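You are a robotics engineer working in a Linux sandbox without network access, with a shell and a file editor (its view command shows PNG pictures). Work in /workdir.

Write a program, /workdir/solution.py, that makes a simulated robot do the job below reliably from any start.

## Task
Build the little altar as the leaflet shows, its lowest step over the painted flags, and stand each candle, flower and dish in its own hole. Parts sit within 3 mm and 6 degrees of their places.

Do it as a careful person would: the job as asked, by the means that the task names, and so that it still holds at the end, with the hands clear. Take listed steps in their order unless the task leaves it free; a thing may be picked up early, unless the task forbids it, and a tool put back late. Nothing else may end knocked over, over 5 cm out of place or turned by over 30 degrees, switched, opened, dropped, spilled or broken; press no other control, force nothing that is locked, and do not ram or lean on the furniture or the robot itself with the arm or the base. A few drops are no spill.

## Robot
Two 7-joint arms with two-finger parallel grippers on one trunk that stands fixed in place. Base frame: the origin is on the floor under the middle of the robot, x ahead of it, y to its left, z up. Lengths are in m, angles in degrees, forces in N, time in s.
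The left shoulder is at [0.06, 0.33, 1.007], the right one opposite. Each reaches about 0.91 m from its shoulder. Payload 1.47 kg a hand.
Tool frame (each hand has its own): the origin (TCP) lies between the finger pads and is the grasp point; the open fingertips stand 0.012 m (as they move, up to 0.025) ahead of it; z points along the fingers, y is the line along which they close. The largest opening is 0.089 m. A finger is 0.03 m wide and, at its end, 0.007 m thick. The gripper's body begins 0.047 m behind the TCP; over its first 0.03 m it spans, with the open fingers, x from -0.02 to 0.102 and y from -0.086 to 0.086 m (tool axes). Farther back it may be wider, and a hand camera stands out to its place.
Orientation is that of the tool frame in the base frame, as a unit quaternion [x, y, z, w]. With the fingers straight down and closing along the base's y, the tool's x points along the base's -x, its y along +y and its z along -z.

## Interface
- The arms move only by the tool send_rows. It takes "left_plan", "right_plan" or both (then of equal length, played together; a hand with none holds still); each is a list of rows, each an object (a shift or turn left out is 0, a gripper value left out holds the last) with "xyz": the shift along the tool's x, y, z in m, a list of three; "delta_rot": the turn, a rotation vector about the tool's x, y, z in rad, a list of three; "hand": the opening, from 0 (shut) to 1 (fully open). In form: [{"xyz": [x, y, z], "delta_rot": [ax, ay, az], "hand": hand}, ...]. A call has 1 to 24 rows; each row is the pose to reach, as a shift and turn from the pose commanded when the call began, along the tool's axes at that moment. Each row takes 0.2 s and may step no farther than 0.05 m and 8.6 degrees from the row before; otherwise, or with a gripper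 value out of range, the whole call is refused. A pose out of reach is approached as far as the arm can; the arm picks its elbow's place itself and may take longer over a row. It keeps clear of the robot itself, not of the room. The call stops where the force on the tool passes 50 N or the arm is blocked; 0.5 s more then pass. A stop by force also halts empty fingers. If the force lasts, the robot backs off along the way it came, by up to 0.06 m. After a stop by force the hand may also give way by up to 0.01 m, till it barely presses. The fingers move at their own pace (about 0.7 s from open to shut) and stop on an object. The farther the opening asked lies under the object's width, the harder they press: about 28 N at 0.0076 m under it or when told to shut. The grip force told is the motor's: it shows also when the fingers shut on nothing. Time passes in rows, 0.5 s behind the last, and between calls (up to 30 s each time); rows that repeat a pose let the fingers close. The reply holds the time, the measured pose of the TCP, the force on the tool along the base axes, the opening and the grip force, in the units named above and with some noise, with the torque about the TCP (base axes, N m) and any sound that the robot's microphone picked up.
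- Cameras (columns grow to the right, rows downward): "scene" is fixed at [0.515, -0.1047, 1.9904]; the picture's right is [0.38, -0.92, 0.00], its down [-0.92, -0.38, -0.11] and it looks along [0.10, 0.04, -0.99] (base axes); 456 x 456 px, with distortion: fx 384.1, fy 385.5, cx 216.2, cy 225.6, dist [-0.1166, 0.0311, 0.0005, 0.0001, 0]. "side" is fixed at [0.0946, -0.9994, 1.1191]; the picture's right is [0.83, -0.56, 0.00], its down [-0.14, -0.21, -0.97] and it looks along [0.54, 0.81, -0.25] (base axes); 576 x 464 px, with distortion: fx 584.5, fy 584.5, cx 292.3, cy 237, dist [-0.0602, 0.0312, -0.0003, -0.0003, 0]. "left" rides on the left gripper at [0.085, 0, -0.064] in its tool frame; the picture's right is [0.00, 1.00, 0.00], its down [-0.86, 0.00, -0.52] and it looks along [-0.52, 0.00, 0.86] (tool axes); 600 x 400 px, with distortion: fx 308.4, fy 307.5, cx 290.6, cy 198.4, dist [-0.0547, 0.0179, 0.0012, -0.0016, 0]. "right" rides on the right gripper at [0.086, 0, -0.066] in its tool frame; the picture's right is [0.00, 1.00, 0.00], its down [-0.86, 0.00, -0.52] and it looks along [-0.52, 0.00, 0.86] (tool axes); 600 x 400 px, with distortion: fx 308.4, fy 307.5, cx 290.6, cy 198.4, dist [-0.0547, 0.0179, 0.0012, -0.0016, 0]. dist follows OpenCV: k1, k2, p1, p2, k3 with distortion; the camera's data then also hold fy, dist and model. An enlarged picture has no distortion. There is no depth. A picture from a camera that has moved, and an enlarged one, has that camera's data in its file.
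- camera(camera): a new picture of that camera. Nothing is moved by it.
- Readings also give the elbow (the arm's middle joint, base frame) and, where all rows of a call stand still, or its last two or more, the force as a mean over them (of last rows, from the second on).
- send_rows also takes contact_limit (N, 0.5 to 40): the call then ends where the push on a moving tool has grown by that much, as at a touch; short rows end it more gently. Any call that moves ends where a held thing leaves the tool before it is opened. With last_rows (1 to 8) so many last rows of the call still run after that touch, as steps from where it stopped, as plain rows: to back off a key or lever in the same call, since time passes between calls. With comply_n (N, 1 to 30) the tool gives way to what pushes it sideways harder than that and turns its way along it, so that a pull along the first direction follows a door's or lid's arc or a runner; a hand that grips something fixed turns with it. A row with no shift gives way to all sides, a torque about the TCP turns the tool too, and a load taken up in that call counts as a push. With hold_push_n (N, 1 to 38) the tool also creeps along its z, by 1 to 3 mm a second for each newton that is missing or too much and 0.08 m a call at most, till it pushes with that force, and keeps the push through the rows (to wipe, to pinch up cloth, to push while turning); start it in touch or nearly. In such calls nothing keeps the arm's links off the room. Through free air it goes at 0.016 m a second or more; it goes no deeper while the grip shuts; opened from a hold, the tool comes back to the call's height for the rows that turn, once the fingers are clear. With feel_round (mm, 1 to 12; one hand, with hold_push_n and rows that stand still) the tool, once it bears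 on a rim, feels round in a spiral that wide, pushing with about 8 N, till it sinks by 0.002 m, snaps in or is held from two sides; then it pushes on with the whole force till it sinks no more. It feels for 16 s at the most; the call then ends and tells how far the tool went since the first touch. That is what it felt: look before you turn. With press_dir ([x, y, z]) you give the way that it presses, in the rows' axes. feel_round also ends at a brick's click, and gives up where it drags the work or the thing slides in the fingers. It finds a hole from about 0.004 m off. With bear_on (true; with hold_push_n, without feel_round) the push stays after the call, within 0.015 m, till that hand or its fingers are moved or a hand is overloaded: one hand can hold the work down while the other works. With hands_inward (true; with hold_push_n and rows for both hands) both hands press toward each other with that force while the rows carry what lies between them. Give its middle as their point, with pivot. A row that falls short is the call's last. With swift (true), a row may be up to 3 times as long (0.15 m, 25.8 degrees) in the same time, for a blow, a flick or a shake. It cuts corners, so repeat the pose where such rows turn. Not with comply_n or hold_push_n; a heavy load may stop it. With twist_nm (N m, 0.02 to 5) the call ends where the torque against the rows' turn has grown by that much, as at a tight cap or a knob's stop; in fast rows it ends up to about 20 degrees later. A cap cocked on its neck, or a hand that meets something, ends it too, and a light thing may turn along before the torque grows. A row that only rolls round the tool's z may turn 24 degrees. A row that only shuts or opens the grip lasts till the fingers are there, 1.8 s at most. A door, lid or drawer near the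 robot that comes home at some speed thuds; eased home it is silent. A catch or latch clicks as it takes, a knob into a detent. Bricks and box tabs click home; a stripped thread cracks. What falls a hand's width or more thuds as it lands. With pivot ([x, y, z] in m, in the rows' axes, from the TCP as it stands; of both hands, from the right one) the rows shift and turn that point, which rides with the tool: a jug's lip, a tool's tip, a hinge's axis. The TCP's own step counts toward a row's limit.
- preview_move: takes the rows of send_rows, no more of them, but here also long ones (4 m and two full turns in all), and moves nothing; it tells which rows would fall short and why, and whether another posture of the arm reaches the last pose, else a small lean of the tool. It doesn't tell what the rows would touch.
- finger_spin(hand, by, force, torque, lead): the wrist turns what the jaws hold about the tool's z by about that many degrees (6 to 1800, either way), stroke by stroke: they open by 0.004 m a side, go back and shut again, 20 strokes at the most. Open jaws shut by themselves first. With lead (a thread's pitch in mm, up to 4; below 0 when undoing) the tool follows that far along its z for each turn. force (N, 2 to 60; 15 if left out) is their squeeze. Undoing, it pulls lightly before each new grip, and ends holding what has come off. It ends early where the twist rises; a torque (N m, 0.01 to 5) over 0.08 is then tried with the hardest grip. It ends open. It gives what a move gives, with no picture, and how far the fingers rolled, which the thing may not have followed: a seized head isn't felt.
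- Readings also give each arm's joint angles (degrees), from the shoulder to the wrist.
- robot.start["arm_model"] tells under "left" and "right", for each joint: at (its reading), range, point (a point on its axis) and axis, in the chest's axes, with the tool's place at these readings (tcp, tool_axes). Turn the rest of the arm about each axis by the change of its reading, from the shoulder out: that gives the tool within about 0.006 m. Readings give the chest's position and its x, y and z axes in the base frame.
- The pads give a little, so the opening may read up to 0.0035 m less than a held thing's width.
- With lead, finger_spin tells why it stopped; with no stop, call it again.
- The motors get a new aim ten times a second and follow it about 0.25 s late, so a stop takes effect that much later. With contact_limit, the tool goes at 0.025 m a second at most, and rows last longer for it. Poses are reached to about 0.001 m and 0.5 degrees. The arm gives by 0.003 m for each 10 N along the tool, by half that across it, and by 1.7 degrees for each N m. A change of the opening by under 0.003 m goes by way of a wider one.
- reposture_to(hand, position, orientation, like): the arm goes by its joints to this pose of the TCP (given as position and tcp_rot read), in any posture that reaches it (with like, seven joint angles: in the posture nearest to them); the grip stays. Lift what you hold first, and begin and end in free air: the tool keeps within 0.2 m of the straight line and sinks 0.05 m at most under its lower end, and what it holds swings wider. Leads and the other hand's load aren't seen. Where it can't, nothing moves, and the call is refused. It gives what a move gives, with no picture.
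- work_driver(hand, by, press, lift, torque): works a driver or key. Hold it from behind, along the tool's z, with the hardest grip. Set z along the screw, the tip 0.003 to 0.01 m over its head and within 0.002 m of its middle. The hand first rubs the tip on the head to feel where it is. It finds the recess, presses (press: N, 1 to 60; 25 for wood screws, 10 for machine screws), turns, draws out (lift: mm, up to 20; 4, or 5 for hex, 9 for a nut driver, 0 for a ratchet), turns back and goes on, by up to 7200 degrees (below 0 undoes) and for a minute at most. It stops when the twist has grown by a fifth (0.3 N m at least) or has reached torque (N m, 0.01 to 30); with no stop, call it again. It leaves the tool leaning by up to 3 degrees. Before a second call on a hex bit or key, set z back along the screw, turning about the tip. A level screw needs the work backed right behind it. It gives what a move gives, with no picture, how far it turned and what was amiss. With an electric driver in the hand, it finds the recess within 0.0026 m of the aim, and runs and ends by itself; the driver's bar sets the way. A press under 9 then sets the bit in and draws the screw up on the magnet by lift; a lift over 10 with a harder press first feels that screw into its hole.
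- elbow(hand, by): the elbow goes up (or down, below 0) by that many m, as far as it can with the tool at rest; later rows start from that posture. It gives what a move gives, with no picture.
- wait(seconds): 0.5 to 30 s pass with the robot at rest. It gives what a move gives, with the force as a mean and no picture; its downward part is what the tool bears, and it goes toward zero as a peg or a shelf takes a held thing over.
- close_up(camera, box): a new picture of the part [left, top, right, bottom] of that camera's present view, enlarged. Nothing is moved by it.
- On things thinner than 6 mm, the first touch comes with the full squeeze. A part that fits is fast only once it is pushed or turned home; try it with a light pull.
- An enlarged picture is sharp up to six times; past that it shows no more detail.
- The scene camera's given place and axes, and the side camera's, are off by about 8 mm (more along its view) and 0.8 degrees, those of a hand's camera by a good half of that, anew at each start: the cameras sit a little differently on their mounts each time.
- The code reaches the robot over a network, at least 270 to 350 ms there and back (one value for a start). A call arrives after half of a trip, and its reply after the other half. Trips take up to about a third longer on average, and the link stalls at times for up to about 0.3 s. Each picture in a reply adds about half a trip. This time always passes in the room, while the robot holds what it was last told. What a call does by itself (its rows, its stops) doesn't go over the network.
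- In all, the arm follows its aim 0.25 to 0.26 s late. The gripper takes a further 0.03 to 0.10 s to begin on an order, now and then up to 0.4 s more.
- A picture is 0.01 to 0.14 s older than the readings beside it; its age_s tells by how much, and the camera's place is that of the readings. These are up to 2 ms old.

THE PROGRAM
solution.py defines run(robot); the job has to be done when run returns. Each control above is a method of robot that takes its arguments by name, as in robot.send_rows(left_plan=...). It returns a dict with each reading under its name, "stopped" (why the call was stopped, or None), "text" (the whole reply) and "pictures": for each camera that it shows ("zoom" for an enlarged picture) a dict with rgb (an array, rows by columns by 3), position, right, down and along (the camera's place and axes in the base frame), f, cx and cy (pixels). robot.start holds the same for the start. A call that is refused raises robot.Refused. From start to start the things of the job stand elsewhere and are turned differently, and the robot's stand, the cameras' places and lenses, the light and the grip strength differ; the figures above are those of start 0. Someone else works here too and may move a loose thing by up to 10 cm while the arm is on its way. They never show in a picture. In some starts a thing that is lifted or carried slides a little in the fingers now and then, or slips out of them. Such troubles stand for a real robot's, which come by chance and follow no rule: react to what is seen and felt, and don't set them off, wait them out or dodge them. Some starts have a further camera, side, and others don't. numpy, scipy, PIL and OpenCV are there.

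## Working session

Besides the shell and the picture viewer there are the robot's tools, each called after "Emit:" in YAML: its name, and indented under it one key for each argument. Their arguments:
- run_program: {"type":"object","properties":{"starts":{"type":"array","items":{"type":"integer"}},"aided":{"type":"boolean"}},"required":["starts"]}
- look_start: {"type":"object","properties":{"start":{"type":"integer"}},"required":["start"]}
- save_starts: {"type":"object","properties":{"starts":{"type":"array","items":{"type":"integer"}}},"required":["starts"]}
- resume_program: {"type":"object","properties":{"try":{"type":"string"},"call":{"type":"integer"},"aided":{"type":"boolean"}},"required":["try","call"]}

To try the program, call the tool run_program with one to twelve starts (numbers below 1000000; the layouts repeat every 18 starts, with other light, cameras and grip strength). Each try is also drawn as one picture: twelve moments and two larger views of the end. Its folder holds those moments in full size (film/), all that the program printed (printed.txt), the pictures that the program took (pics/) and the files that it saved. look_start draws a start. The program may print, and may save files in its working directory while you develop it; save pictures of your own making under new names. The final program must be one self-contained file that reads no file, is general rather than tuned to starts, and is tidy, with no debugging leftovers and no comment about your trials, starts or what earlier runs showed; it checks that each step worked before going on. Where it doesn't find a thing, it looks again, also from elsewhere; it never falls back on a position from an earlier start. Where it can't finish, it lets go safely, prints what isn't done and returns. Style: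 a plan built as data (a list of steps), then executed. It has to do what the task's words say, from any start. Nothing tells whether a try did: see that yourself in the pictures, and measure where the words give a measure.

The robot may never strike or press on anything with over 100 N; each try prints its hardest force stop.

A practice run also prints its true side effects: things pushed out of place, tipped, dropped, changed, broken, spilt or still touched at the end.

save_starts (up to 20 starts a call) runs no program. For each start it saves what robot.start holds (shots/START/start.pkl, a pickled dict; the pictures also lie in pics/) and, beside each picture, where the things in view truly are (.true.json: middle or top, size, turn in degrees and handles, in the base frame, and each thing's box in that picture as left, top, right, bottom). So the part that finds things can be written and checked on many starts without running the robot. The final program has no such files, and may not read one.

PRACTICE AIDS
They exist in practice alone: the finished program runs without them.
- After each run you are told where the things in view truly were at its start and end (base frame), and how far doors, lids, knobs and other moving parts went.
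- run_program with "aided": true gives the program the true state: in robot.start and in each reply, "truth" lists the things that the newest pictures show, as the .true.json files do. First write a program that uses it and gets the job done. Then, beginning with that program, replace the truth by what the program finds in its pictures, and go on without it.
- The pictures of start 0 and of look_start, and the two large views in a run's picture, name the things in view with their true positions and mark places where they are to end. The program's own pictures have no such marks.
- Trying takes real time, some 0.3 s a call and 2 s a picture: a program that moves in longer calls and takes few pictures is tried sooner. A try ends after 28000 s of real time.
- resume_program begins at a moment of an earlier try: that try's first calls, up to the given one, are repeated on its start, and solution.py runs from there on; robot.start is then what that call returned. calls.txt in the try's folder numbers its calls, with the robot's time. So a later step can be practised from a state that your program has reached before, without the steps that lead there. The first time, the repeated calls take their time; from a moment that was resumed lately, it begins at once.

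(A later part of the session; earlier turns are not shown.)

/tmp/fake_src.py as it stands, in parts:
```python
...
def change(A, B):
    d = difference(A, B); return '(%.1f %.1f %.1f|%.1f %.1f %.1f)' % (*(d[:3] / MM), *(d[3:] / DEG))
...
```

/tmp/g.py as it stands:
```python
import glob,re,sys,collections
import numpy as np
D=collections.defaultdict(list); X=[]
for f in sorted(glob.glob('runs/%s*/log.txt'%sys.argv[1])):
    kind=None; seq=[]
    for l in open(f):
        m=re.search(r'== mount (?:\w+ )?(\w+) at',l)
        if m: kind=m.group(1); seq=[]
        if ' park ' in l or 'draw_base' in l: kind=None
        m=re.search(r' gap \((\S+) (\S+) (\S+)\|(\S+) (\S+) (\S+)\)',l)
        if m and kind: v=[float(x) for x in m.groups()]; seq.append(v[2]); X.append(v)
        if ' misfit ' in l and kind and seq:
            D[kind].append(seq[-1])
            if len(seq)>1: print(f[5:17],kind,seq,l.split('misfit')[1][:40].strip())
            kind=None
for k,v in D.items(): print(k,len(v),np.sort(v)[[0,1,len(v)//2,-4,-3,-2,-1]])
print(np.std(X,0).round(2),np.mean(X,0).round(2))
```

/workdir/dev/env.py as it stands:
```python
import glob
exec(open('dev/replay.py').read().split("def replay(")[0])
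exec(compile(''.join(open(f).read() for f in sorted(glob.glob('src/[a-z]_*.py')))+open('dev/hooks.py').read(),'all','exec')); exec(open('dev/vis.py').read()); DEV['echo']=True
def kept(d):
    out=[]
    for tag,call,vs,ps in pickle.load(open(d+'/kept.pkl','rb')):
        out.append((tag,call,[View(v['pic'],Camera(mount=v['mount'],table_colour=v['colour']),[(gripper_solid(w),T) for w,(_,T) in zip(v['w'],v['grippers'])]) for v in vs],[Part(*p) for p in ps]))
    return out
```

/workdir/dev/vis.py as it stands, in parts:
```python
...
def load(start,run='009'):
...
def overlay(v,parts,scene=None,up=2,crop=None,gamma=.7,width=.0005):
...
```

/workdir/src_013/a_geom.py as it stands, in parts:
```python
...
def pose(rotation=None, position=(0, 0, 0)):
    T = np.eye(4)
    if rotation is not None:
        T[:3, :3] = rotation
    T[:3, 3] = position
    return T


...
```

View /workdir/v/a.png

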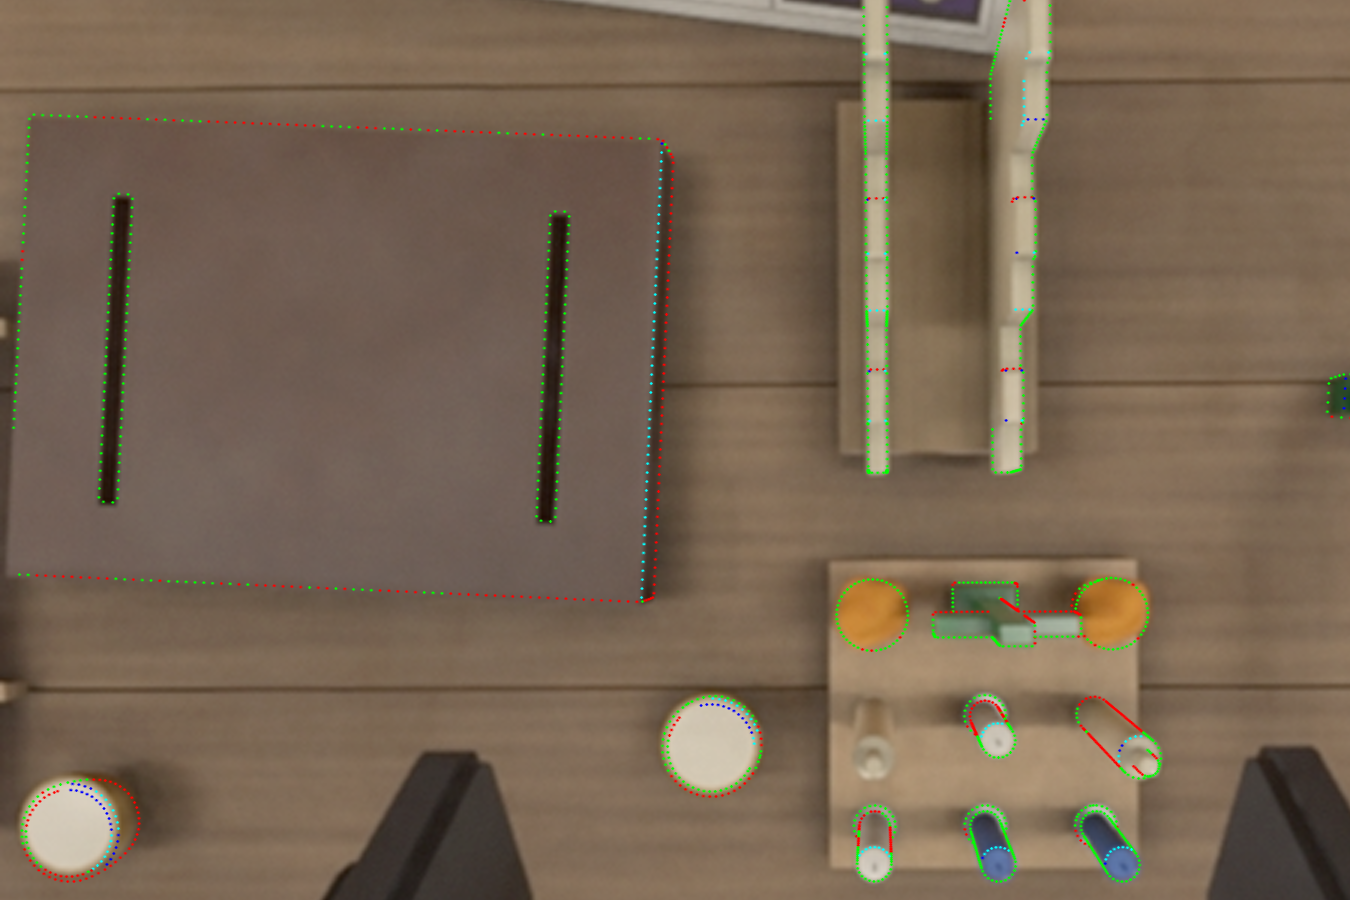

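```bash
cd /workdir; for s in 101 102 103 104 105 106 107 108 109 110 111 112; do echo -n "$s "; grep -h " gauge " runs/013_start$s/log.txt | head -1 | cut -d']' -f2- ; done; python /tmp/g.py 013 | head -40; cat src/b_shapes.py | sed -n 95,180p
```

```text
101  gauge 0.86 (-0.5 0.0 -2.0|0.0 -0.1 0.0) 0.87 (-0.3 -0.1 -0.3|-0.0 0.0 -0.0)
102  gauge 0.85 (0.3 -0.0 -0.2|0.0 -0.0 -0.0) 0.8 (-0.6 -0.0 0.2|-0.0 0.0 0.1)
103  gauge 0.94 (-0.8 -0.0 -13.0|0.1 0.2 -0.0) 0.53 (-1.0 1.3 0.1|-0.0 0.0 0.1)
104  gauge 0.87 (-0.3 -0.1 -1.4|0.0 -0.0 -0.0) 0.79 (-0.6 1.1 -0.1|0.0 0.0 0.1)
105  gauge 0.9 (-2.8 -1.0 -1.1|0.1 -0.1 -0.0) 0.68 (-0.5 0.8 -0.0|-0.0 0.0 -0.1)
106  gauge 0.83 (0.1 -0.0 0.5|-0.0 -0.1 -0.0) 0.69 (-3.8 0.1 0.1|0.0 -0.0 0.1)
107  gauge 0.82 (-0.6 0.3 0.8|0.1 0.2 0.0) 0.76 (-0.3 -0.1 -0.2|0.0 -0.0 -0.2)
108  gauge 0.93 (-0.4 0.0 0.0|0.0 0.0 -0.0) 0.79 (-0.6 0.1 -0.3|-0.0 -0.0 0.2)
109  gauge 0.87 (0.1 0.0 -0.9|-0.0 0.0 -0.0) 0.69 (-0.7 -0.8 -0.0|0.0 -0.0 0.1)
110  gauge 0.9 (0.4 -0.1 0.4|0.0 0.1 -0.0) 0.68 (-0.6 0.2 -0.0|0.0 -0.0 0.2)
111  gauge 0.9 (0.8 -0.0 -0.9|0.0 -0.2 -0.0) 0.68 (-0.8 0.1 -0.4|0.0 0.0 0.1)
112  gauge 0.85 (-0.2 -0.0 -0.1|0.0 0.0 -0.0) 0.76 (-1.1 -0.1 -0.2|-0.0 -0.0 0.2)
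013_start102 post [12.1, 0.1] 0.85 (-0.1 0.1 0.1|-0.1 0.1 -0.0) wood
013_start103 side [15.2, 0.1] 0.87 (0.5 -0.2 0.4|-0.2 0.0 -0.0) wood
013_start103 side [17.0, 0.2] 0.92 (0.0 -0.0 0.5|0.0 -0.1 -0.0) wood
013_start104 bowl [4.9, -0.1] 0.96 (0.1 -0.3 -0.1|0.3 -0.1 -0.0) crea
013_start105 side [17.2, 0.7] 0.91 (0.3 0.0 0.6|-0.0 -0.0 0.1) wood s
013_start105 marigold [12.5, 0.3] 0.91 (-0.2 -0.0 0.5|0.1 0.3 -0.0) yello
013_start107 side [16.6, 0.6] 0.89 (-0.2 0.2 0.5|-0.0 0.1 -0.1) wood
013_start107 side [17.8, 0.6] 0.92 (-0.3 0.2 0.5|-0.0 -0.1 -0.0) wood
013_start107 candle [9.6, 0.3] 0.93 (0.5 0.4 0.1|-0.1 -0.2 0.0) white
013_start110 arch [5.6, 5.6, 5.7, 5.7, 5.1, 5.2, -1.1] 0.89 (-0.1 0.1 -0.1|-0.2 -0.2 0.2) gree
013_start110 candle [10.3, -0.0] 0.91 (0.5 0.1 0.1|-0.0 -0.4 0.0) white
013_start111 arch [5.0, 4.9, 5.6, 5.5, 5.3, 4.5, -0.9] 0.91 (1.3 0.7 -0.4|-0.3 -0.5 -0.5) gree
013_start111 bowl [5.2, -0.2] 0.95 (0.1 0.0 -0.1|0.3 -0.2 -0.0) cream
013_start112 side [17.7, 0.8] 0.93 (0.1 0.1 0.6|0.0 -0.1 -0.1) wood s
side 24 [0.  0.1 0.5 0.7 0.8 0.8 0.8]
step 35 [-0.5 -0.3  0.1  0.3  0.5  0.5  0.6]
cross 11 [0.4 0.5 0.7 0.7 0.7 0.7 0.9]
marigold 22 [0.2 0.2 0.5 0.8 0.8 0.8 0.9]
post 22 [0.  0.1 0.3 0.4 0.4 0.4 0.6]
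arch 11 [-1.6 -1.4 -1.  -0.9 -0.7 -0.7 -0.5]
candle 44 [-0.3 -0.1  0.1  0.4  0.4  0.5  0.6]
pot 11 [0.  0.1 0.4 0.5 0.5 0.7 0.7]
bowl 22 [-0.4 -0.4 -0.1  0.2  0.2  0.2  0.2]
[0.63 0.66 3.24 0.16 0.16 0.15] [ 0.23  0.09  1.12 -0.03 -0.04 -0.01]
        self.points, self.tangents, self.first, self.second = np.split(edges[:, :12], 4, axis=1)
        self.lengths, piece = edges[:, 12], edges[:, 13].astype(int)
        self.rim, self.lumpy = piece < 0, piece == lumpy
        self.painted = self.rim | (piece >= plain)
        self.sharp = (self.first * self.second).sum(1) < 0.5
        self.cloud = thinned(self.points, 4 * MM)
        faces = np.vstack([triangle(*hull.points[corners]) for hull in self.hulls for corners in hull.simplices])
        self.skin = np.vstack([self.cloud, thinned(faces, 7 * MM)])

    @staticmethod
    def sample(a, b, first, second, spacing, piece):
        points = along(a, b, spacing * MM)
        rest = np.r_[unit(b - a), first, second, np.linalg.norm(b - a) / len(points), piece]
        return np.c_[points, np.tile(rest, (len(points), 1))]


def step_shape(holes):
    slots = [rectangle(11.3, 4.3, y) for y in (-100, 100)]
    return Shape([box((-28, 28), (-135, 135), (0, 8))], slots + holes, 4.0)


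def side_shape():
    pieces = [box((-70, 70), (-4, 4), (-18, 0), (1.5, 0))]
    for x, z in ((-60, 30), (0, 60), (60, 90)):
        pieces.append(box((x - 30, 90), (-4, 4), (z - 30, z)))
        pieces.append(box((x - 11, x + 11), (-4, 4), (z, z + 8), (0, 1.5)))
    return Shape(pieces)


def arch_shape():
    angle = np.linspace(0, np.pi, 21)
    centre = np.c_[118 * np.cos(angle), 15 + 56 * np.sin(angle)]
    normal = unit(np.c_[56 * np.cos(angle), 118 * np.sin(angle)])
    cuts = [[(x, *(c + s * n)) for x in (-4, 4) for s in (-7.7, 7.5)] for c, n in zip(centre, normal)]
    blocks = [box((-9, 9), (y - 9, y + 9), (0, 15)) for y in (-118, 118)]
    return Shape(blocks + [np.array(a + b) for a, b in zip(cuts, cuts[1:])], spacing=4.0)


def dish_shape(*top):
    foot, cup = lathe((8.5, -6), (9.5, -5), (9.5, 0)), lathe((12.5, 0), (19.5, 6), (21.6, 13), (22, 20))
    return Shape([foot, cup, lathe(*top)])


PEG = lathe((2.5, -12), (4, -10.5), (4, 0))

# A part's origin is where it rests on its support; x runs from the altar's front to its back.
SHAPES = {
    "base": Shape([box((-105, 105), (-145, 145), (0, 22))], [rectangle(70.3, 4.3, y) for y in (-100, 100)], 4.0),
    "side": side_shape(),
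    "purple step": step_shape([circle(9.8, y, 16) for y in (-68, 0, 68)]),
    "orange step": step_shape([circle(4.3, y, 12) for y in (-72, -24, 24, 72)]),
    "pink step": step_shape([circle(4.3, y, 12) for y in (-118, -60, 60, 118)] + [rectangle(4.3, 6.3)]),
    "marigold": Shape([PEG, lathe((8.5, 0), (11, 6), (11, 16), (8, 22)),
                       lathe((9, 22), (14, 27), (15, 33), (13, 39), (6, 44))],
                      spacing=2.0, plain=2, lumpy=2),
    "cross": Shape([box((-4, 4), (-6, 6), (-12, 0), (1.5, 0)), box((-10, 10), (-14, 14), (0, 10)),
                    box((-4, 4), (-6, 6), (10, 98)), box((-4, 4), (-27, 27), (64, 76))], spacing=2.0),
    "post": Shape([PEG, lathe((8, 0), (8, 70)), lathe((4, 70), (4, 80.5), (2.5, 82))], spacing=2.0),
    "arch": arch_shape(),
    "candle": Shape([PEG, lathe((8.5, 0), (9.5, 2.8)), lathe((7, 3.25), (7, 45.8))], spacing=2.0, plain=2),
    "bowl": dish_shape((19.5, 20), (19.5, 20.7)),
    "pot": dish_shape((19, 20), (19, 24), (13, 27)),
}


def fingertip(opening):
    """How far the fingertips stand ahead of the TCP at an opening, both in mm."""
    return np.sqrt(55 ** 2 - (opening / 2 - 7.5) ** 2) - 29


def gripper_boxes(opening):
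    """The gripper as boxes (lower and upper corner) in its tool frame, in m."""
    y, tip = opening / MM / 2, fingertip(opening / MM)
    link = 54 + 0.75 * y
    finger = [((-15, y, tip - 41), (15, y + 7, tip)),
              ((-9, y, tip - 56), (9, y + 13.5, tip - 8)),
              ((-16, y + 6, tip - 62), (16, y + 25, tip - 38)),
              ((-16, min(y + 16, 45), tip - 92), (16, link, tip - 54))]
    mirrored = [((a[0], -b[1], a[2]), (b[0], -a[1], b[2])) for a, b in finger]
    body = [((-25, -51, -90), (25, 51, -47)), ((-50, -51, -260), (46, 51, -77)), ((0, -14, -100), (102, 14, -55))]
    return np.array(finger + mirrored + body, float) * MM


def gripper_solid(opening):
    """The gripper, a little enlarged, as a thing that hides others."""
    return Solid([box(*zip(a - 1.5, b + 1.5)) for a, b in gripper_boxes(opening)[:-1] / MM])
```

```bash
cd /workdir; ls runs/013_start106 runs/013_start106/film | head -40; ls runs/013_start106/pics | head; python - <<'E'
import pickle
L=[]
with open('runs/013_start106/calls.pkl','rb') as f:
    while True:
        try: L.append(pickle.load(f))
        except EOFError: break
for i,(n,kw,r) in enumerate(L[:180]):
    if isinstance(r,dict) and 'truth' in r:
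        t=r['truth']; t=t['things'] if isinstance(t,dict) else t
        for x in t:
            if x['name']=='altar base': print(i,n,x['centre'],x['yaw'])
E
```

```text
runs/013_start106:
calls.pkl
calls.txt
film
film.png
log.txt
pics
printed.txt
solution.py

runs/013_start106/film:
00_0s.png
01_26s.png
02_63s.png
03_88s.png
04_177s.png
05_224s.png
06_326s.png
07_421s.png
08_590s.png
09_730s.png
10_1039s.png
11_1103s.png
000_left.json
000_left.png
000_right.json
000_right.png
000_scene.json
000_scene.png
000_side.json
000_side.png
005_zoom.json
005_zoom.png
0 start [0.807, -0.025, 0.751] -93.0
1 reposture_to [0.807, -0.025, 0.751] -93.0
2 reposture_to [0.807, -0.025, 0.751] -93.0
3 wait [0.807, -0.025, 0.751] -93.0
4 close_up [0.807, -0.025, 0.751] -93.0
5 wait [0.807, -0.025, 0.751] -93.0
6 close_up [0.807, -0.025, 0.751] -93.0
7 wait [0.807, -0.025, 0.751] -93.0
8 close_up [0.807, -0.025, 0.751] -93.0
9 send_rows [0.807, -0.025, 0.751] -93.0
10 send_rows [0.807, -0.025, 0.751] -93.0
11 wait [0.807, -0.025, 0.751] -93.0
12 close_up [0.807, -0.025, 0.751] -93.0
13 send_rows [0.807, -0.025, 0.751] -93.0
14 wait [0.807, -0.025, 0.751] -93.0
15 close_up [0.807, -0.025, 0.751] -93.0
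16 send_rows [0.807, -0.025, 0.751] -93.0
17 wait [0.807, -0.025, 0.751] -93.0
18 close_up [0.807, -0.025, 0.751] -93.0
19 send_rows [0.807, -0.025, 0.751] -93.0
20 wait [0.807, -0.025, 0.751] -93.0
21 close_up [0.807, -0.025, 0.751] -93.0
22 send_rows [0.807, -0.025, 0.751] -93.0
23 wait [0.807, -0.025, 0.751] -93.0
24 close_up [0.807, -0.025, 0.751] -93.0
25 send_rows [0.807, -0.025, 0.751] -93.0
26 reposture_to [0.807, -0.025, 0.751] -93.0
27 send_rows [0.807, -0.025, 0.751] -93.0
28 send_rows [0.807, -0.025, 0.751] -93.0
29 wait [0.807, -0.025, 0.751] -93.0
30 close_up [0.807, -0.025, 0.751] -93.0
31 send_rows [0.807, -0.025, 0.751] -93.0
32 wait [0.807, -0.025, 0.751] -93.0
33 close_up [0.807, -0.025, 0.751] -93.0
34 send_rows [0.807, -0.025, 0.751] -93.0
35 wait [0.807, -0.025, 0.751] -93.0
36 close_up [0.807, -0.025, 0.751] -93.0
37 send_rows [0.807, -0.025, 0.751] -93.0
38 wait [0.807, -0.025, 0.751] -93.0
39 close_up [0.807, -0.025, 0.751] -93.0
40 send_rows [0.807, -0.025, 0.751] -93.0
41 wait [0.807, -0.025, 0.751] -93.0
42 close_up [0.807, -0.025, 0.751] -93.0
43 send_rows [0.807, -0.025, 0.751] -93.0
44 reposture_to [0.807, -0.025, 0.751] -93.0
45 send_rows [0.807, -0.025, 0.751] -93.0
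46 wait [0.807, -0.025, 0.751] -93.0
47 close_up [0.807, -0.025, 0.751] -93.0
48 send_rows [0.807, -0.025, 0.751] -93.0
49 wait [0.807, -0.025, 0.751] -93.0
50 close_up [0.807, -0.025, 0.751] -93.0
51 send_rows [0.807, -0.025, 0.751] -93.0
52 wait [0.807, -0.025, 0.751] -93.0
53 close_up [0.807, -0.025, 0.751] -93.0
54 send_rows [0.807, -0.025, 0.751] -93.0
55 wait [0.807, -0.025, 0.751] -93.0
56 close_up [0.807, -0.025, 0.751] -93.0
57 wait [0.807, -0.025, 0.751] -93.0
58 close_up [0.807, -0.025, 0.751] -93.0
59 wait [0.807, -0.025, 0.751] -93.0
60 close_up [0.807, -0.025, 0.751] -93.0
61 wait [0.807, -0.025, 0.751] -93.0
62 close_up [0.807, -0.025, 0.751] -93.0
63 send_rows [0.807, -0.025, 0.751] -93.0
64 send_rows [0.807, -0.025, 0.751] -93.0
65 wait [0.807, -0.025, 0.751] -93.0
66 close_up [0.807, -0.025, 0.751] -93.0
67 send_rows [0.807, -0.025, 0.751] -93.0
68 wait [0.807, -0.025, 0.751] -93.0
69 close_up [0.807, -0.025, 0.751] -93.0
70 send_rows [0.807, -0.025, 0.751] -93.0
71 wait [0.807, -0.025, 0.751] -93.0
72 close_up [0.807, -0.025, 0.751] -93.0
73 send_rows [0.807, -0.025, 0.751] -93.0
74 wait [0.807, -0.025, 0.751] -93.0
75 close_up [0.807, -0.025, 0.751] -93.0
76 send_rows [0.807, -0.025, 0.751] -93.0
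77 wait [0.807, -0.025, 0.751] -93.0
78 close_up [0.807, -0.025, 0.751] -93.0
79 send_rows [0.807, -0.025, 0.751] -93.0
80 reposture_to [0.807, -0.025, 0.751] -93.0
81 send_rows [0.807, -0.025, 0.751] -93.0
82 send_rows [0.807, -0.025, 0.751] -93.0
83 wait [0.807, -0.025, 0.751] -93.0
84 close_up [0.807, -0.025, 0.751] -93.0
85 send_rows [0.807, -0.025, 0.751] -93.0
86 wait [0.807, -0.025, 0.751] -93.0
87 close_up [0.807, -0.025, 0.751] -93.0
88 send_rows [0.807, -0.025, 0.751] -93.0
89 wait [0.807, -0.025, 0.751] -93.0
90 close_up [0.807, -0.025, 0.751] -93.0
91 send_rows [0.807, -0.025, 0.751] -93.0
92 wait [0.807, -0.025, 0.751] -93.0
93 close_up [0.807, -0.025, 0.751] -93.0
94 send_rows [0.807, -0.025, 0.751] -93.0
95 wait [0.807, -0.025, 0.751] -93.0
96 close_up [0.807, -0.025, 0.751] -93.0
97 send_rows [0.807, -0.025, 0.751] -93.0
98 reposture_to [0.807, -0.025, 0.751] -93.0
99 send_rows [0.807, -0.025, 0.751] -93.0
100 send_rows [0.807, -0.025, 0.751] -93.0
101 wait [0.807, -0.025, 0.751] -93.0
102 close_up [0.807, -0.025, 0.751] -93.0
103 send_rows [0.807, -0.025, 0.751] -93.0
104 wait [0.807, -0.025, 0.751] -93.0
105 close_up [0.807, -0.025, 0.751] -93.0
106 send_rows [0.807, -0.025, 0.751] -93.0
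107 wait [0.807, -0.025, 0.751] -93.0
108 close_up [0.807, -0.025, 0.751] -93.0
109 send_rows [0.807, -0.025, 0.751] -93.0
110 wait [0.807, -0.025, 0.751] -93.0
111 close_up [0.807, -0.025, 0.751] -93.0
112 wait [0.807, -0.025, 0.751] -93.0
113 close_up [0.807, -0.025, 0.751] -93.0
114 wait [0.807, -0.025, 0.751] -93.0
115 close_up [0.807, -0.025, 0.751] -93.0
116 wait [0.807, -0.025, 0.751] -93.0
117 close_up [0.807, -0.025, 0.751] -93.0
118 send_rows [0.807, -0.025, 0.751] -93.0
119 send_rows [0.807, -0.025, 0.751] -93.0
120 wait [0.807, -0.025, 0.751] -93.0
121 close_up [0.807, -0.025, 0.751] -93.0
122 send_rows [0.807, -0.025, 0.751] -93.0
123 wait [0.807, -0.025, 0.751] -93.0
124 close_up [0.807, -0.025, 0.751] -93.0
125 send_rows [0.807, -0.025, 0.751] -93.0
126 wait [0.807, -0.025, 0.751] -93.0
127 close_up [0.807, -0.025, 0.751] -93.0
128 send_rows [0.807, -0.025, 0.751] -93.0
129 wait [0.807, -0.025, 0.751] -93.0
130 close_up [0.807, -0.025, 0.751] -93.0
131 send_rows [0.807, -0.025, 0.751] -93.0
132 wait [0.807, -0.025, 0.751] -93.0
133 close_up [0.807, -0.025, 0.751] -93.0
134 send_rows [0.807, -0.025, 0.751] -93.0
135 reposture_to [0.807, -0.025, 0.751] -93.0
136 send_rows [0.807, -0.025, 0.751] -93.0
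137 send_rows [0.807, -0.025, 0.751] -93.0
138 wait [0.807, -0.025, 0.751] -93.0
139 close_up [0.807, -0.025, 0.751] -93.0
140 send_rows [0.807, -0.025, 0.751] -93.0
141 wait [0.807, -0.025, 0.751] -93.0
142 close_up [0.807, -0.025, 0.751] -93.0
143 send_rows [0.807, -0.025, 0.751] -93.0
144 wait [0.807, -0.025, 0.751] -93.0
145 close_up [0.807, -0.025, 0.751] -93.0
146 send_rows [0.807, -0.025, 0.751] -93.0
147 wait [0.807, -0.025, 0.751] -93.0
148 close_up [0.807, -0.025, 0.751] -93.0
149 send_rows [0.807, -0.025, 0.751] -93.0
150 wait [0.807, -0.025, 0.751] -93.0
151 close_up [0.807, -0.025, 0.751] -93.0
152 send_rows [0.807, -0.025, 0.751] -93.0
153 reposture_to [0.807, -0.025, 0.751] -93.0
154 send_rows [0.807, -0.025, 0.751] -93.0
155 wait [0.807, -0.025, 0.751] -93.0
156 close_up [0.807, -0.025, 0.751] -93.0
157 send_rows [0.807, -0.025, 0.751] -93.0
158 send_rows [0.807, -0.025, 0.751] -93.0
159 send_rows [0.807, -0.025, 0.751] -93.0
160 send_rows [0.807, -0.025, 0.751] -93.0
161 send_rows [0.807, -0.025, 0.751] -93.0
162 send_rows [0.807, -0.025, 0.751] -93.0
163 wait [0.807, -0.025, 0.751] -93.0
164 close_up [0.807, -0.025, 0.751] -93.0
165 close_up [0.807, -0.025, 0.751] -93.0
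166 send_rows [0.807, -0.025, 0.751] -93.0
167 send_rows [0.807, -0.025, 0.751] -93.0
168 send_rows [0.807, -0.025, 0.751] -93.0
169 send_rows [0.807, -0.025, 0.751] -93.0
170 wait [0.807, -0.025, 0.751] -93.0
171 close_up [0.807, -0.025, 0.751] -93.0
172 close_up [0.807, -0.025, 0.751] -93.0
173 send_rows [0.807, -0.025, 0.751] -93.0
174 wait [0.807, -0.025, 0.751] -93.0
175 close_up [0.807, -0.025, 0.751] -93.0
176 send_rows [0.807, -0.025, 0.751] -93.0
177 send_rows [0.807, -0.025, 0.751] -93.0
178 send_rows [0.807, -0.025, 0.751] -93.0
179 send_rows [0.807, -0.025, 0.751] -93.0
```

```bash
cd /workdir; for s in 110 111 109; do echo "--- $s"; awk '/== mount wood post at \(60, -118/,/== mount white candle at \(0, -72/' runs/013_start$s/log.txt | grep -v "trial\|seek" | cut -c1-170 | grep -v "take wood\|take post\|grip 0.016\|refit post"; done
```

```text
--- 110
[292 p66 657s c131] == mount wood post at (60, -118, 120)
[298 p67 672s c132] grip 0.0158 [-0.5, -0.1, 0.5] (0.2 -0.3 -1.7|-0.1 0.1 0.1)
[302 p67 689s c132] watch ('right', 'left') <0.645 -0.025 1.006 yaw105 lean-32 sp89 q[ 31  52 114]>
[305 p69 690s c133] gauge 0.83 (-0.2 -0.1 1.5|0.0 -0.0 -0.0) 0.84 (0.6 -0.2 -0.1|-0.0 0.0 -0.2)
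[307 p69 697s c133] gap (0.4 0.2 0.3|0.2 -0.1 -0.0) [-0.1, -0.4, 0.6] stopped in row 16 (right hand): the force on the tool changed by as much as was asked; the commanded
[312 p71 703s c133] misfit 0.9 (0.4 0.0 0.3|-0.1 -0.0 -0.0) wood post
[312 p71 703s c133] == mount wood post at (60, 118, 120)
[324 p72 739s c137] watch ('right', 'left') <0.576 0.170 1.005 yaw135 lean-32 sp242 q[ 29  34 127]>
[327 p74 740s c138] gauge 0.88 (0.4 0.6 0.2|0.0 0.0 0.0) 0.88 (-1.0 -0.0 0.0|-0.0 -0.0 0.0)
[329 p74 748s c138] gap (-0.1 0.6 0.2|-0.2 0.0 -0.2) [0.1, 0.1, 1.3] stopped in row 15 (right hand): the force on the tool changed by as much as was asked; the commanded 
[334 p76 753s c138] misfit 0.91 (-0.4 -0.4 0.3|-0.1 0.0 -0.0) wood post
[334 p76 753s c138] == mount green arch at (60, 0, 190)
[334 p76 753s c138] take arch right 2.6 <0.748 -0.483 0.814 yaw-1 lean20 sp98 q[  8  30 -19]> <0.687 -0.060 1.004 yaw89 lean20 sp30 q[ 20  77 -76]>
[337 p77 760s c138] refit arch 0.84 (0.2 0.1 -1.6|-0.0 0.0 -0.0)
[340 p77 767s c139] grip 0.0079 [0.0, 0.4, -0.1] (-1.4 1.3 -0.3|-0.1 0.1 -0.2)
[344 p77 787s c140] watch ('right', 'left') <0.527 -0.061 1.075 yaw180 lean-32 sp135 q[ -29   54 -120]>
[347 p79 788s c141] gauge 0.86 (0.0 1.3 0.4|-0.1 0.0 -0.0) 0.64 (0.2 -0.3 -0.6|-0.0 0.0 0.3)
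[349 p79 796s c141] gap (-1.1 -1.2 5.6|-0.1 -0.4 -0.1) [0.2, -0.1, 1.6] stopped in row 14 (right hand): the force on the tool changed by as much as was asked; the command
[350 p79 798s c141] gap (0.3 -1.0 5.6|0.2 -0.3 -0.0) [0.9, -0.6, 1.7] stopped in row 7 (right hand): the force on the tool changed by as much as was asked; the commanded 
[354 p81 801s c142] gauge 0.88 (0.0 0.9 -0.3|-3.0 0.0 0.0) 0.59 (-0.7 4.6 -0.3|-0.0 0.0 -0.1)
[356 p81 808s c142] gap (-0.7 -0.4 5.7|0.3 0.2 0.1) [-0.3, 0.0, 0.3] stopped in row 11 (right hand): the force on the tool changed by as much as was asked; the commanded 
[357 p81 810s c142] gap (0.8 -0.3 5.7|0.2 -0.1 0.0) [0.6, -0.4, 1.7] stopped in row 7 (right hand): the force on the tool changed by as much as was asked; the commanded p
[361 p83 814s c143] gauge 0.89 (-0.0 -1.1 -0.6|2.5 -0.0 -0.0) 0.61 (0.1 -3.7 -0.3|-0.0 0.0 -0.0)
[363 p83 821s c143] gap (-0.1 -0.3 5.1|0.0 0.3 -0.1) [0.1, -0.7, 1.3] stopped in row 12 (right hand): the force on the tool changed by as much as was asked; the commanded
[364 p83 823s c143] gap (-0.7 -0.2 5.2|0.0 -0.0 -0.1) [-0.3, -0.2, 0.8] stopped in row 8 (right hand): the force on the tool changed by as much as was asked; the commande
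[382 p87 865s c149] TROUBLE the green arch won't go in 
[387 p87 889s c150] watch ('right', 'left') <0.528 -0.061 1.074 yaw180 lean-32 sp135 q[ -29   54 -120]>
[390 p89 890s c151] gauge 0.91 (0.0 4.4 -5.0|4.2 -0.1 -0.0) 0.57 (0.2 0.7 -0.1|-0.0 0.0 0.3)
[392 p89 898s c151] gap (-0.2 0.5 -1.1|-0.1 0.0 -0.1) [0.9, 0.5, -0.1] stopped in row 17 (right hand): the force on the tool changed by as much as was asked; the commande
[397 p91 904s c151] misfit 0.89 (-0.1 0.1 -0.1|-0.2 -0.2 0.2) green arch
[397 p91 904s c151] == mount white candle at (0, -72, 90)
--- 111
[265 p60 609s c122] == mount wood post at (60, -118, 120)
[271 p61 624s c123] grip 0.0158 [0.0, -0.2, 0.0] (-0.7 -0.1 0.4|-0.2 0.0 -0.1)
[275 p61 641s c124] watch ('right', 'left') <0.645 -0.025 1.005 yaw105 lean-32 sp89 q[ 31  52 114]>
[278 p63 643s c124] gauge 0.84 (0.6 0.2 -0.1|0.1 -0.2 -0.0) 0.86 (-0.8 0.2 0.3|0.0 0.0 -0.1)
[280 p63 650s c124] gap (0.7 -1.5 0.6|-0.0 0.2 0.1) [-0.5, 0.6, 0.3] stopped in row 16 (right hand): the force on the tool changed by as much as was asked; the commanded 
[285 p65 656s c125] misfit 0.92 (0.4 -0.4 0.4|0.1 0.1 0.0) wood post
[285 p65 656s c125] == mount wood post at (60, 118, 120)
[291 p66 671s c126] grip 0.0156 [-0.5, -0.5, 0.2] (-0.4 0.7 -0.7|0.2 -0.2 -0.1)
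[298 p66 695s c127] watch ('right', 'left') <0.535 0.099 1.005 yaw165 lean-32 sp273 q[ -14   25 -156]>
[301 p68 697s c128] gauge 0.79 (-0.4 -0.6 0.4|-0.1 0.1 -0.0) 0.91 (0.6 -0.7 -0.3|0.0 -0.0 -0.0)
[303 p68 704s c128] gap (-0.1 0.4 0.0|0.0 -0.1 -0.1) [0.1, -0.5, 1.1] stopped in row 16 (right hand): the force on the tool changed by as much as was asked; the commanded
[308 p70 710s c128] misfit 0.86 (-0.4 0.1 0.4|-0.0 -0.1 -0.0) wood post
[308 p70 710s c128] == mount green arch at (60, 0, 190)
[308 p70 710s c129] take arch right 3.3 <0.661 -0.455 0.811 yaw14 lean20 sp179 q[ 22  24 -46]> <0.687 -0.062 1.003 yaw89 lean20 sp31 q[ 20  76 -76]>
[311 p71 717s c129] refit arch 0.89 (0.2 -0.4 0.2|0.0 0.0 -0.1)
[314 p71 725s c129] grip 0.0082 [0.6, -0.4, -0.5] (3.3 -0.8 2.4|0.1 -0.1 -0.1)
[317 p71 735s c130] watch ('right', 'left') <0.529 -0.062 1.073 yaw180 lean-32 sp135 q[ -29   53 -120]>
[320 p73 736s c131] gauge 0.85 (-0.0 -1.4 -2.7|-0.1 -0.0 -0.0) 0.54 (-0.6 2.4 -0.3|-0.0 0.0 0.3)
[322 p73 744s c131] gap (0.0 -1.4 5.0|0.6 -0.1 0.1) [-0.8, 0.3, 2.0] stopped in row 14 (right hand): the force on the tool changed by as much as was asked; the commanded 
[323 p73 746s c131] gap (1.2 -1.5 4.9|0.4 -0.2 -0.1) [-0.3, -0.4, 1.6] stopped in row 7 (right hand): the force on the tool changed by as much as was asked; the commanded
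[327 p75 750s c132] gauge 0.86 (0.0 1.1 0.2|2.7 -0.0 -0.0) 0.53 (-0.2 -1.5 -0.0|-0.0 0.0 -0.4)
[329 p75 757s c132] gap (-0.6 0.0 5.6|0.4 -0.2 0.3) [1.0, -0.3, 0.5] stopped in row 14 (right hand): the force on the tool changed by as much as was asked; the commanded 
[330 p75 759s c132] gap (-0.2 0.1 5.5|0.1 -0.3 -0.2) [0.8, -0.1, 1.7] stopped in row 7 (right hand): the force on the tool changed by as much as was asked; the commanded 
[334 p77 763s c133] gauge 0.86 (0.0 0.6 -0.4|2.7 -0.1 -0.0) 0.53 (-0.9 -2.7 -0.2|-0.0 0.0 -0.1)
[336 p77 770s c133] gap (-1.2 -0.6 5.3|-0.6 -0.1 0.1) [0.8, -0.1, 1.0] stopped in row 13 (right hand): the force on the tool changed by as much as was asked; the commande
[337 p77 773s c133] gap (0.4 -0.1 4.5|0.2 0.3 0.1) [-0.8, 1.1, -0.2] stopped in row 7 (right hand): the force on the tool changed by as much as was asked; the commanded p
[353 p81 813s c140] TROUBLE the green arch won't go in 
[356 p81 835s c141] watch ('right', 'left') <0.534 -0.021 1.075 yaw165 lean-32 sp176 q[ -19   42 -143]>
[359 p83 837s c142] gauge 0.86 (0.0 0.1 0.1|-2.7 0.0 0.0) 0.54 (-0.5 0.9 -0.4|-0.0 0.0 0.2)
[361 p83 845s c143] gap (0.4 1.6 -0.9|-0.2 -0.1 -0.1) [0.3, -0.4, 0.2] stopped in row 17 (right hand): the force on the tool changed by as much as was asked; the commande
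[366 p85 851s c143] misfit 0.91 (1.3 0.7 -0.4|-0.3 -0.5 -0.5) green arch
[366 p85 851s c143] == mount white candle at (0, -72, 90)
--- 109
[266 p61 622s c119] == mount wood post at (60, -118, 120)
[275 p62 652s c121] watch ('right', 'left') <0.644 -0.034 1.005 yaw105 lean-32 sp86 q[ 30  52 115]>
[278 p64 654s c121] gauge 0.84 (-1.4 -0.4 0.2|-0.1 0.2 -0.0) 0.83 (0.3 -0.3 0.2|-0.0 0.0 -0.0)
[280 p64 661s c121] gap (0.8 0.5 0.3|-0.1 -0.2 -0.1) [0.1, 0.0, 1.5] stopped in row 15 (right hand): the force on the tool changed by as much as was asked; the commanded 
[285 p66 667s c122] misfit 0.91 (0.4 0.1 0.4|0.0 0.1 -0.0) wood post
[285 p66 667s c122] == mount wood post at (60, 118, 120)
[297 p67 707s c124] watch ('right', 'left') <0.535 0.089 1.006 yaw165 lean-32 sp268 q[ -16   25 -153]>
[300 p69 708s c125] gauge 0.89 (0.4 0.7 -0.2|0.1 -0.0 -0.0) 0.94 (-0.2 -0.4 -0.0|0.0 -0.0 -0.0)
[302 p69 716s c125] gap (-0.5 0.0 0.3|-0.1 0.2 0.2) [-0.7, 0.1, 0.8] stopped in row 16 (right hand): the force on the tool changed by as much as was asked; the commanded 
[307 p71 722s c125] misfit 0.91 (0.2 -0.3 0.2|0.0 0.0 0.0) wood post
[307 p71 722s c125] == mount green arch at (60, 0, 190)
[307 p71 722s c126] take arch right 3.3 <0.697 -0.427 0.813 yaw-2 lean10 sp120 q[ 2 39 -9]> <0.687 -0.070 1.003 yaw90 lean10 sp16 q[  9  84 -71]>
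[310 p72 729s c126] refit arch 0.9 (0.5 -0.3 -0.6|0.0 -0.0 -0.0)
[313 p72 736s c126] grip 0.0077 [-0.2, 0.8, -0.2] (-0.3 0.4 -0.3|0.2 -0.0 0.0)
[316 p72 746s c127] watch ('right', 'left') <0.533 -0.029 1.078 yaw165 lean-32 sp172 q[ -20   42 -142]>
[319 p74 748s c128] gauge 0.89 (0.0 -0.3 -0.2|-0.1 0.0 -0.0) 0.61 (0.5 -0.8 -0.4|-0.0 0.0 0.1)
[321 p74 756s c128] gap (-0.3 0.6 -0.7|-0.0 -0.3 -0.1) [-0.1, -0.5, 0.1] stopped in row 17 (right hand): the force on the tool changed by as much as was asked; the comman
[326 p76 761s c128] misfit 0.93 (0.8 -0.0 -0.5|-0.4 -0.1 -0.2) green arch
[326 p76 761s c128] == mount white candle at (0, -72, 90)
```

```bash
cd /workdir; export OMP_NUM_THREADS=1; (python dev/replay.py runs/013_start110 398 > /tmp/r1.log 2>&1 &  python dev/replay.py runs/013_start111 367 > /tmp/r2.log 2>&1; wait); tail -2 /tmp/r1.log /tmp/r2.log; cat > /tmp/k.py <<'E'
exec(open('dev/env.py').read())
K=kept('runs/013_start110')
G=[k for k in K if k[0]=='gauge' and k[1]>=347]
ims=[]
for k in G[:2]:
    ims.append(np.hstack([overlay(v,[p for p in k[3] if p.kind in('arch','post')],k[3],up=1.5)[:,:] for v in k[2]]))
cv2.imwrite('v/a.png',np.vstack(ims)[...,::-1])
E
python /tmp/k.py
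```

```text
tail: option used in invalid context -- 2
```

View /workdir/v/a.png

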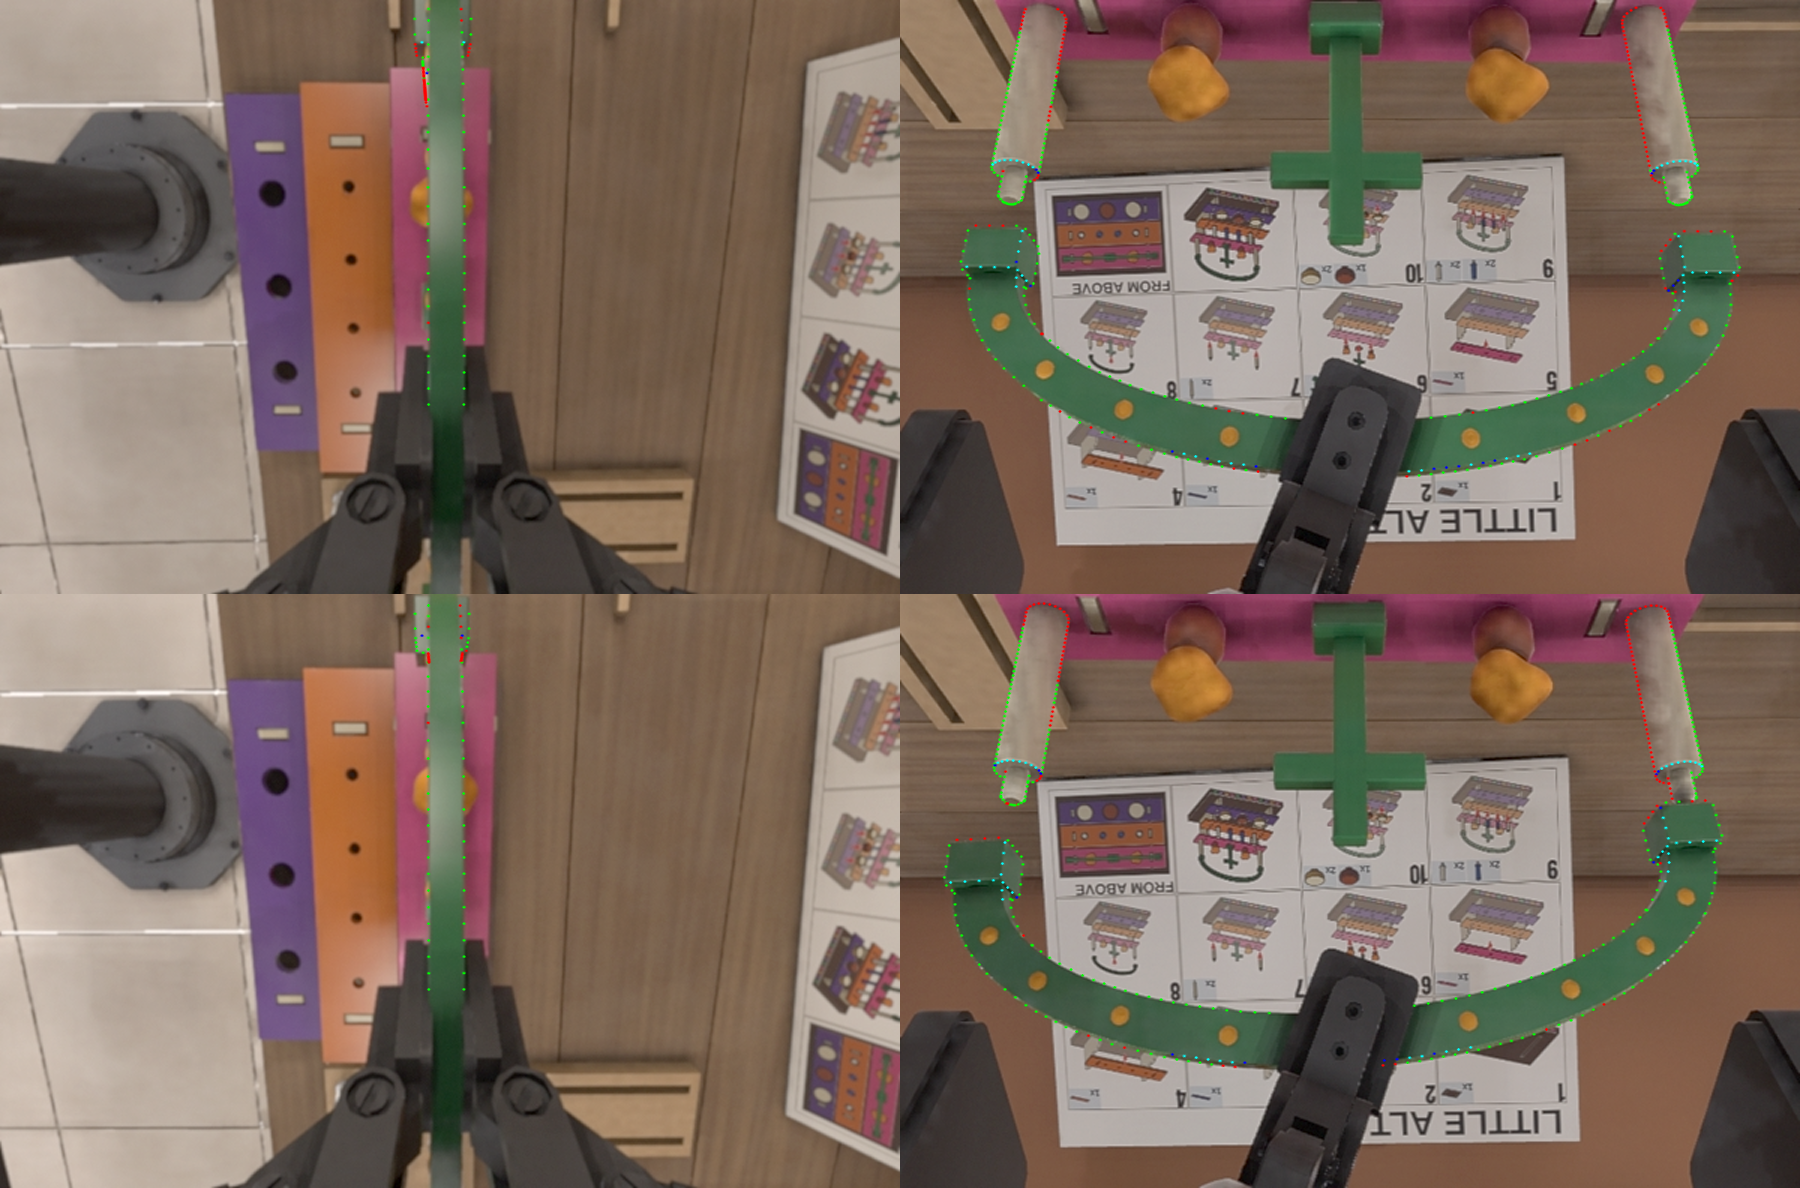

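```bash
cd /workdir; cat > /tmp/k.py <<'E'
exec(open('dev/env.py').read())
K=kept('runs/013_start110')
G=[k for k in K if k[0]=='gauge' and k[1]>=347]
ims=[]
for k in G[:4]:
    v=k[2][1]
    P=[p for p in k[3] if p.kind in('arch','post','cross','pink step')]
    ims.append(np.vstack([overlay(v,P,k[3],up=3.2,crop=c) for c in ((20,0,150,200),(450,0,580,200))]))
    print(k[1],[change(w.camera.mount,pose()) for w in k[2]], v.f, np.linalg.norm(v.pose[:3,3]-P[0].pose[:3,3]))
cv2.imwrite('v/a.png',np.hstack(ims)[...,::-1])
E
python /tmp/k.py
```

```text
347 ['(-0.6 0.1 -0.3|-0.0 -0.1 -0.0)', '(-0.8 -0.3 0.3|0.0 0.0 0.0)'] 569.6 0.35172419722041787
354 ['(-0.7 0.4 -0.2|-0.1 -0.1 0.0)', '(2.3 -1.0 0.3|-0.0 0.3 0.1)'] 571.0 0.35150189695442036
361 ['(-0.7 -0.1 -0.3|0.0 -0.1 -0.1)', '(-0.2 -0.6 0.4|0.1 0.0 -0.0)'] 568.7 0.351657432988727
390 ['(-1.0 0.0 -0.2|0.0 -0.1 -0.1)', '(-0.4 -0.7 0.3|0.1 0.1 -0.0)'] 574.1 0.3515440713820983
```

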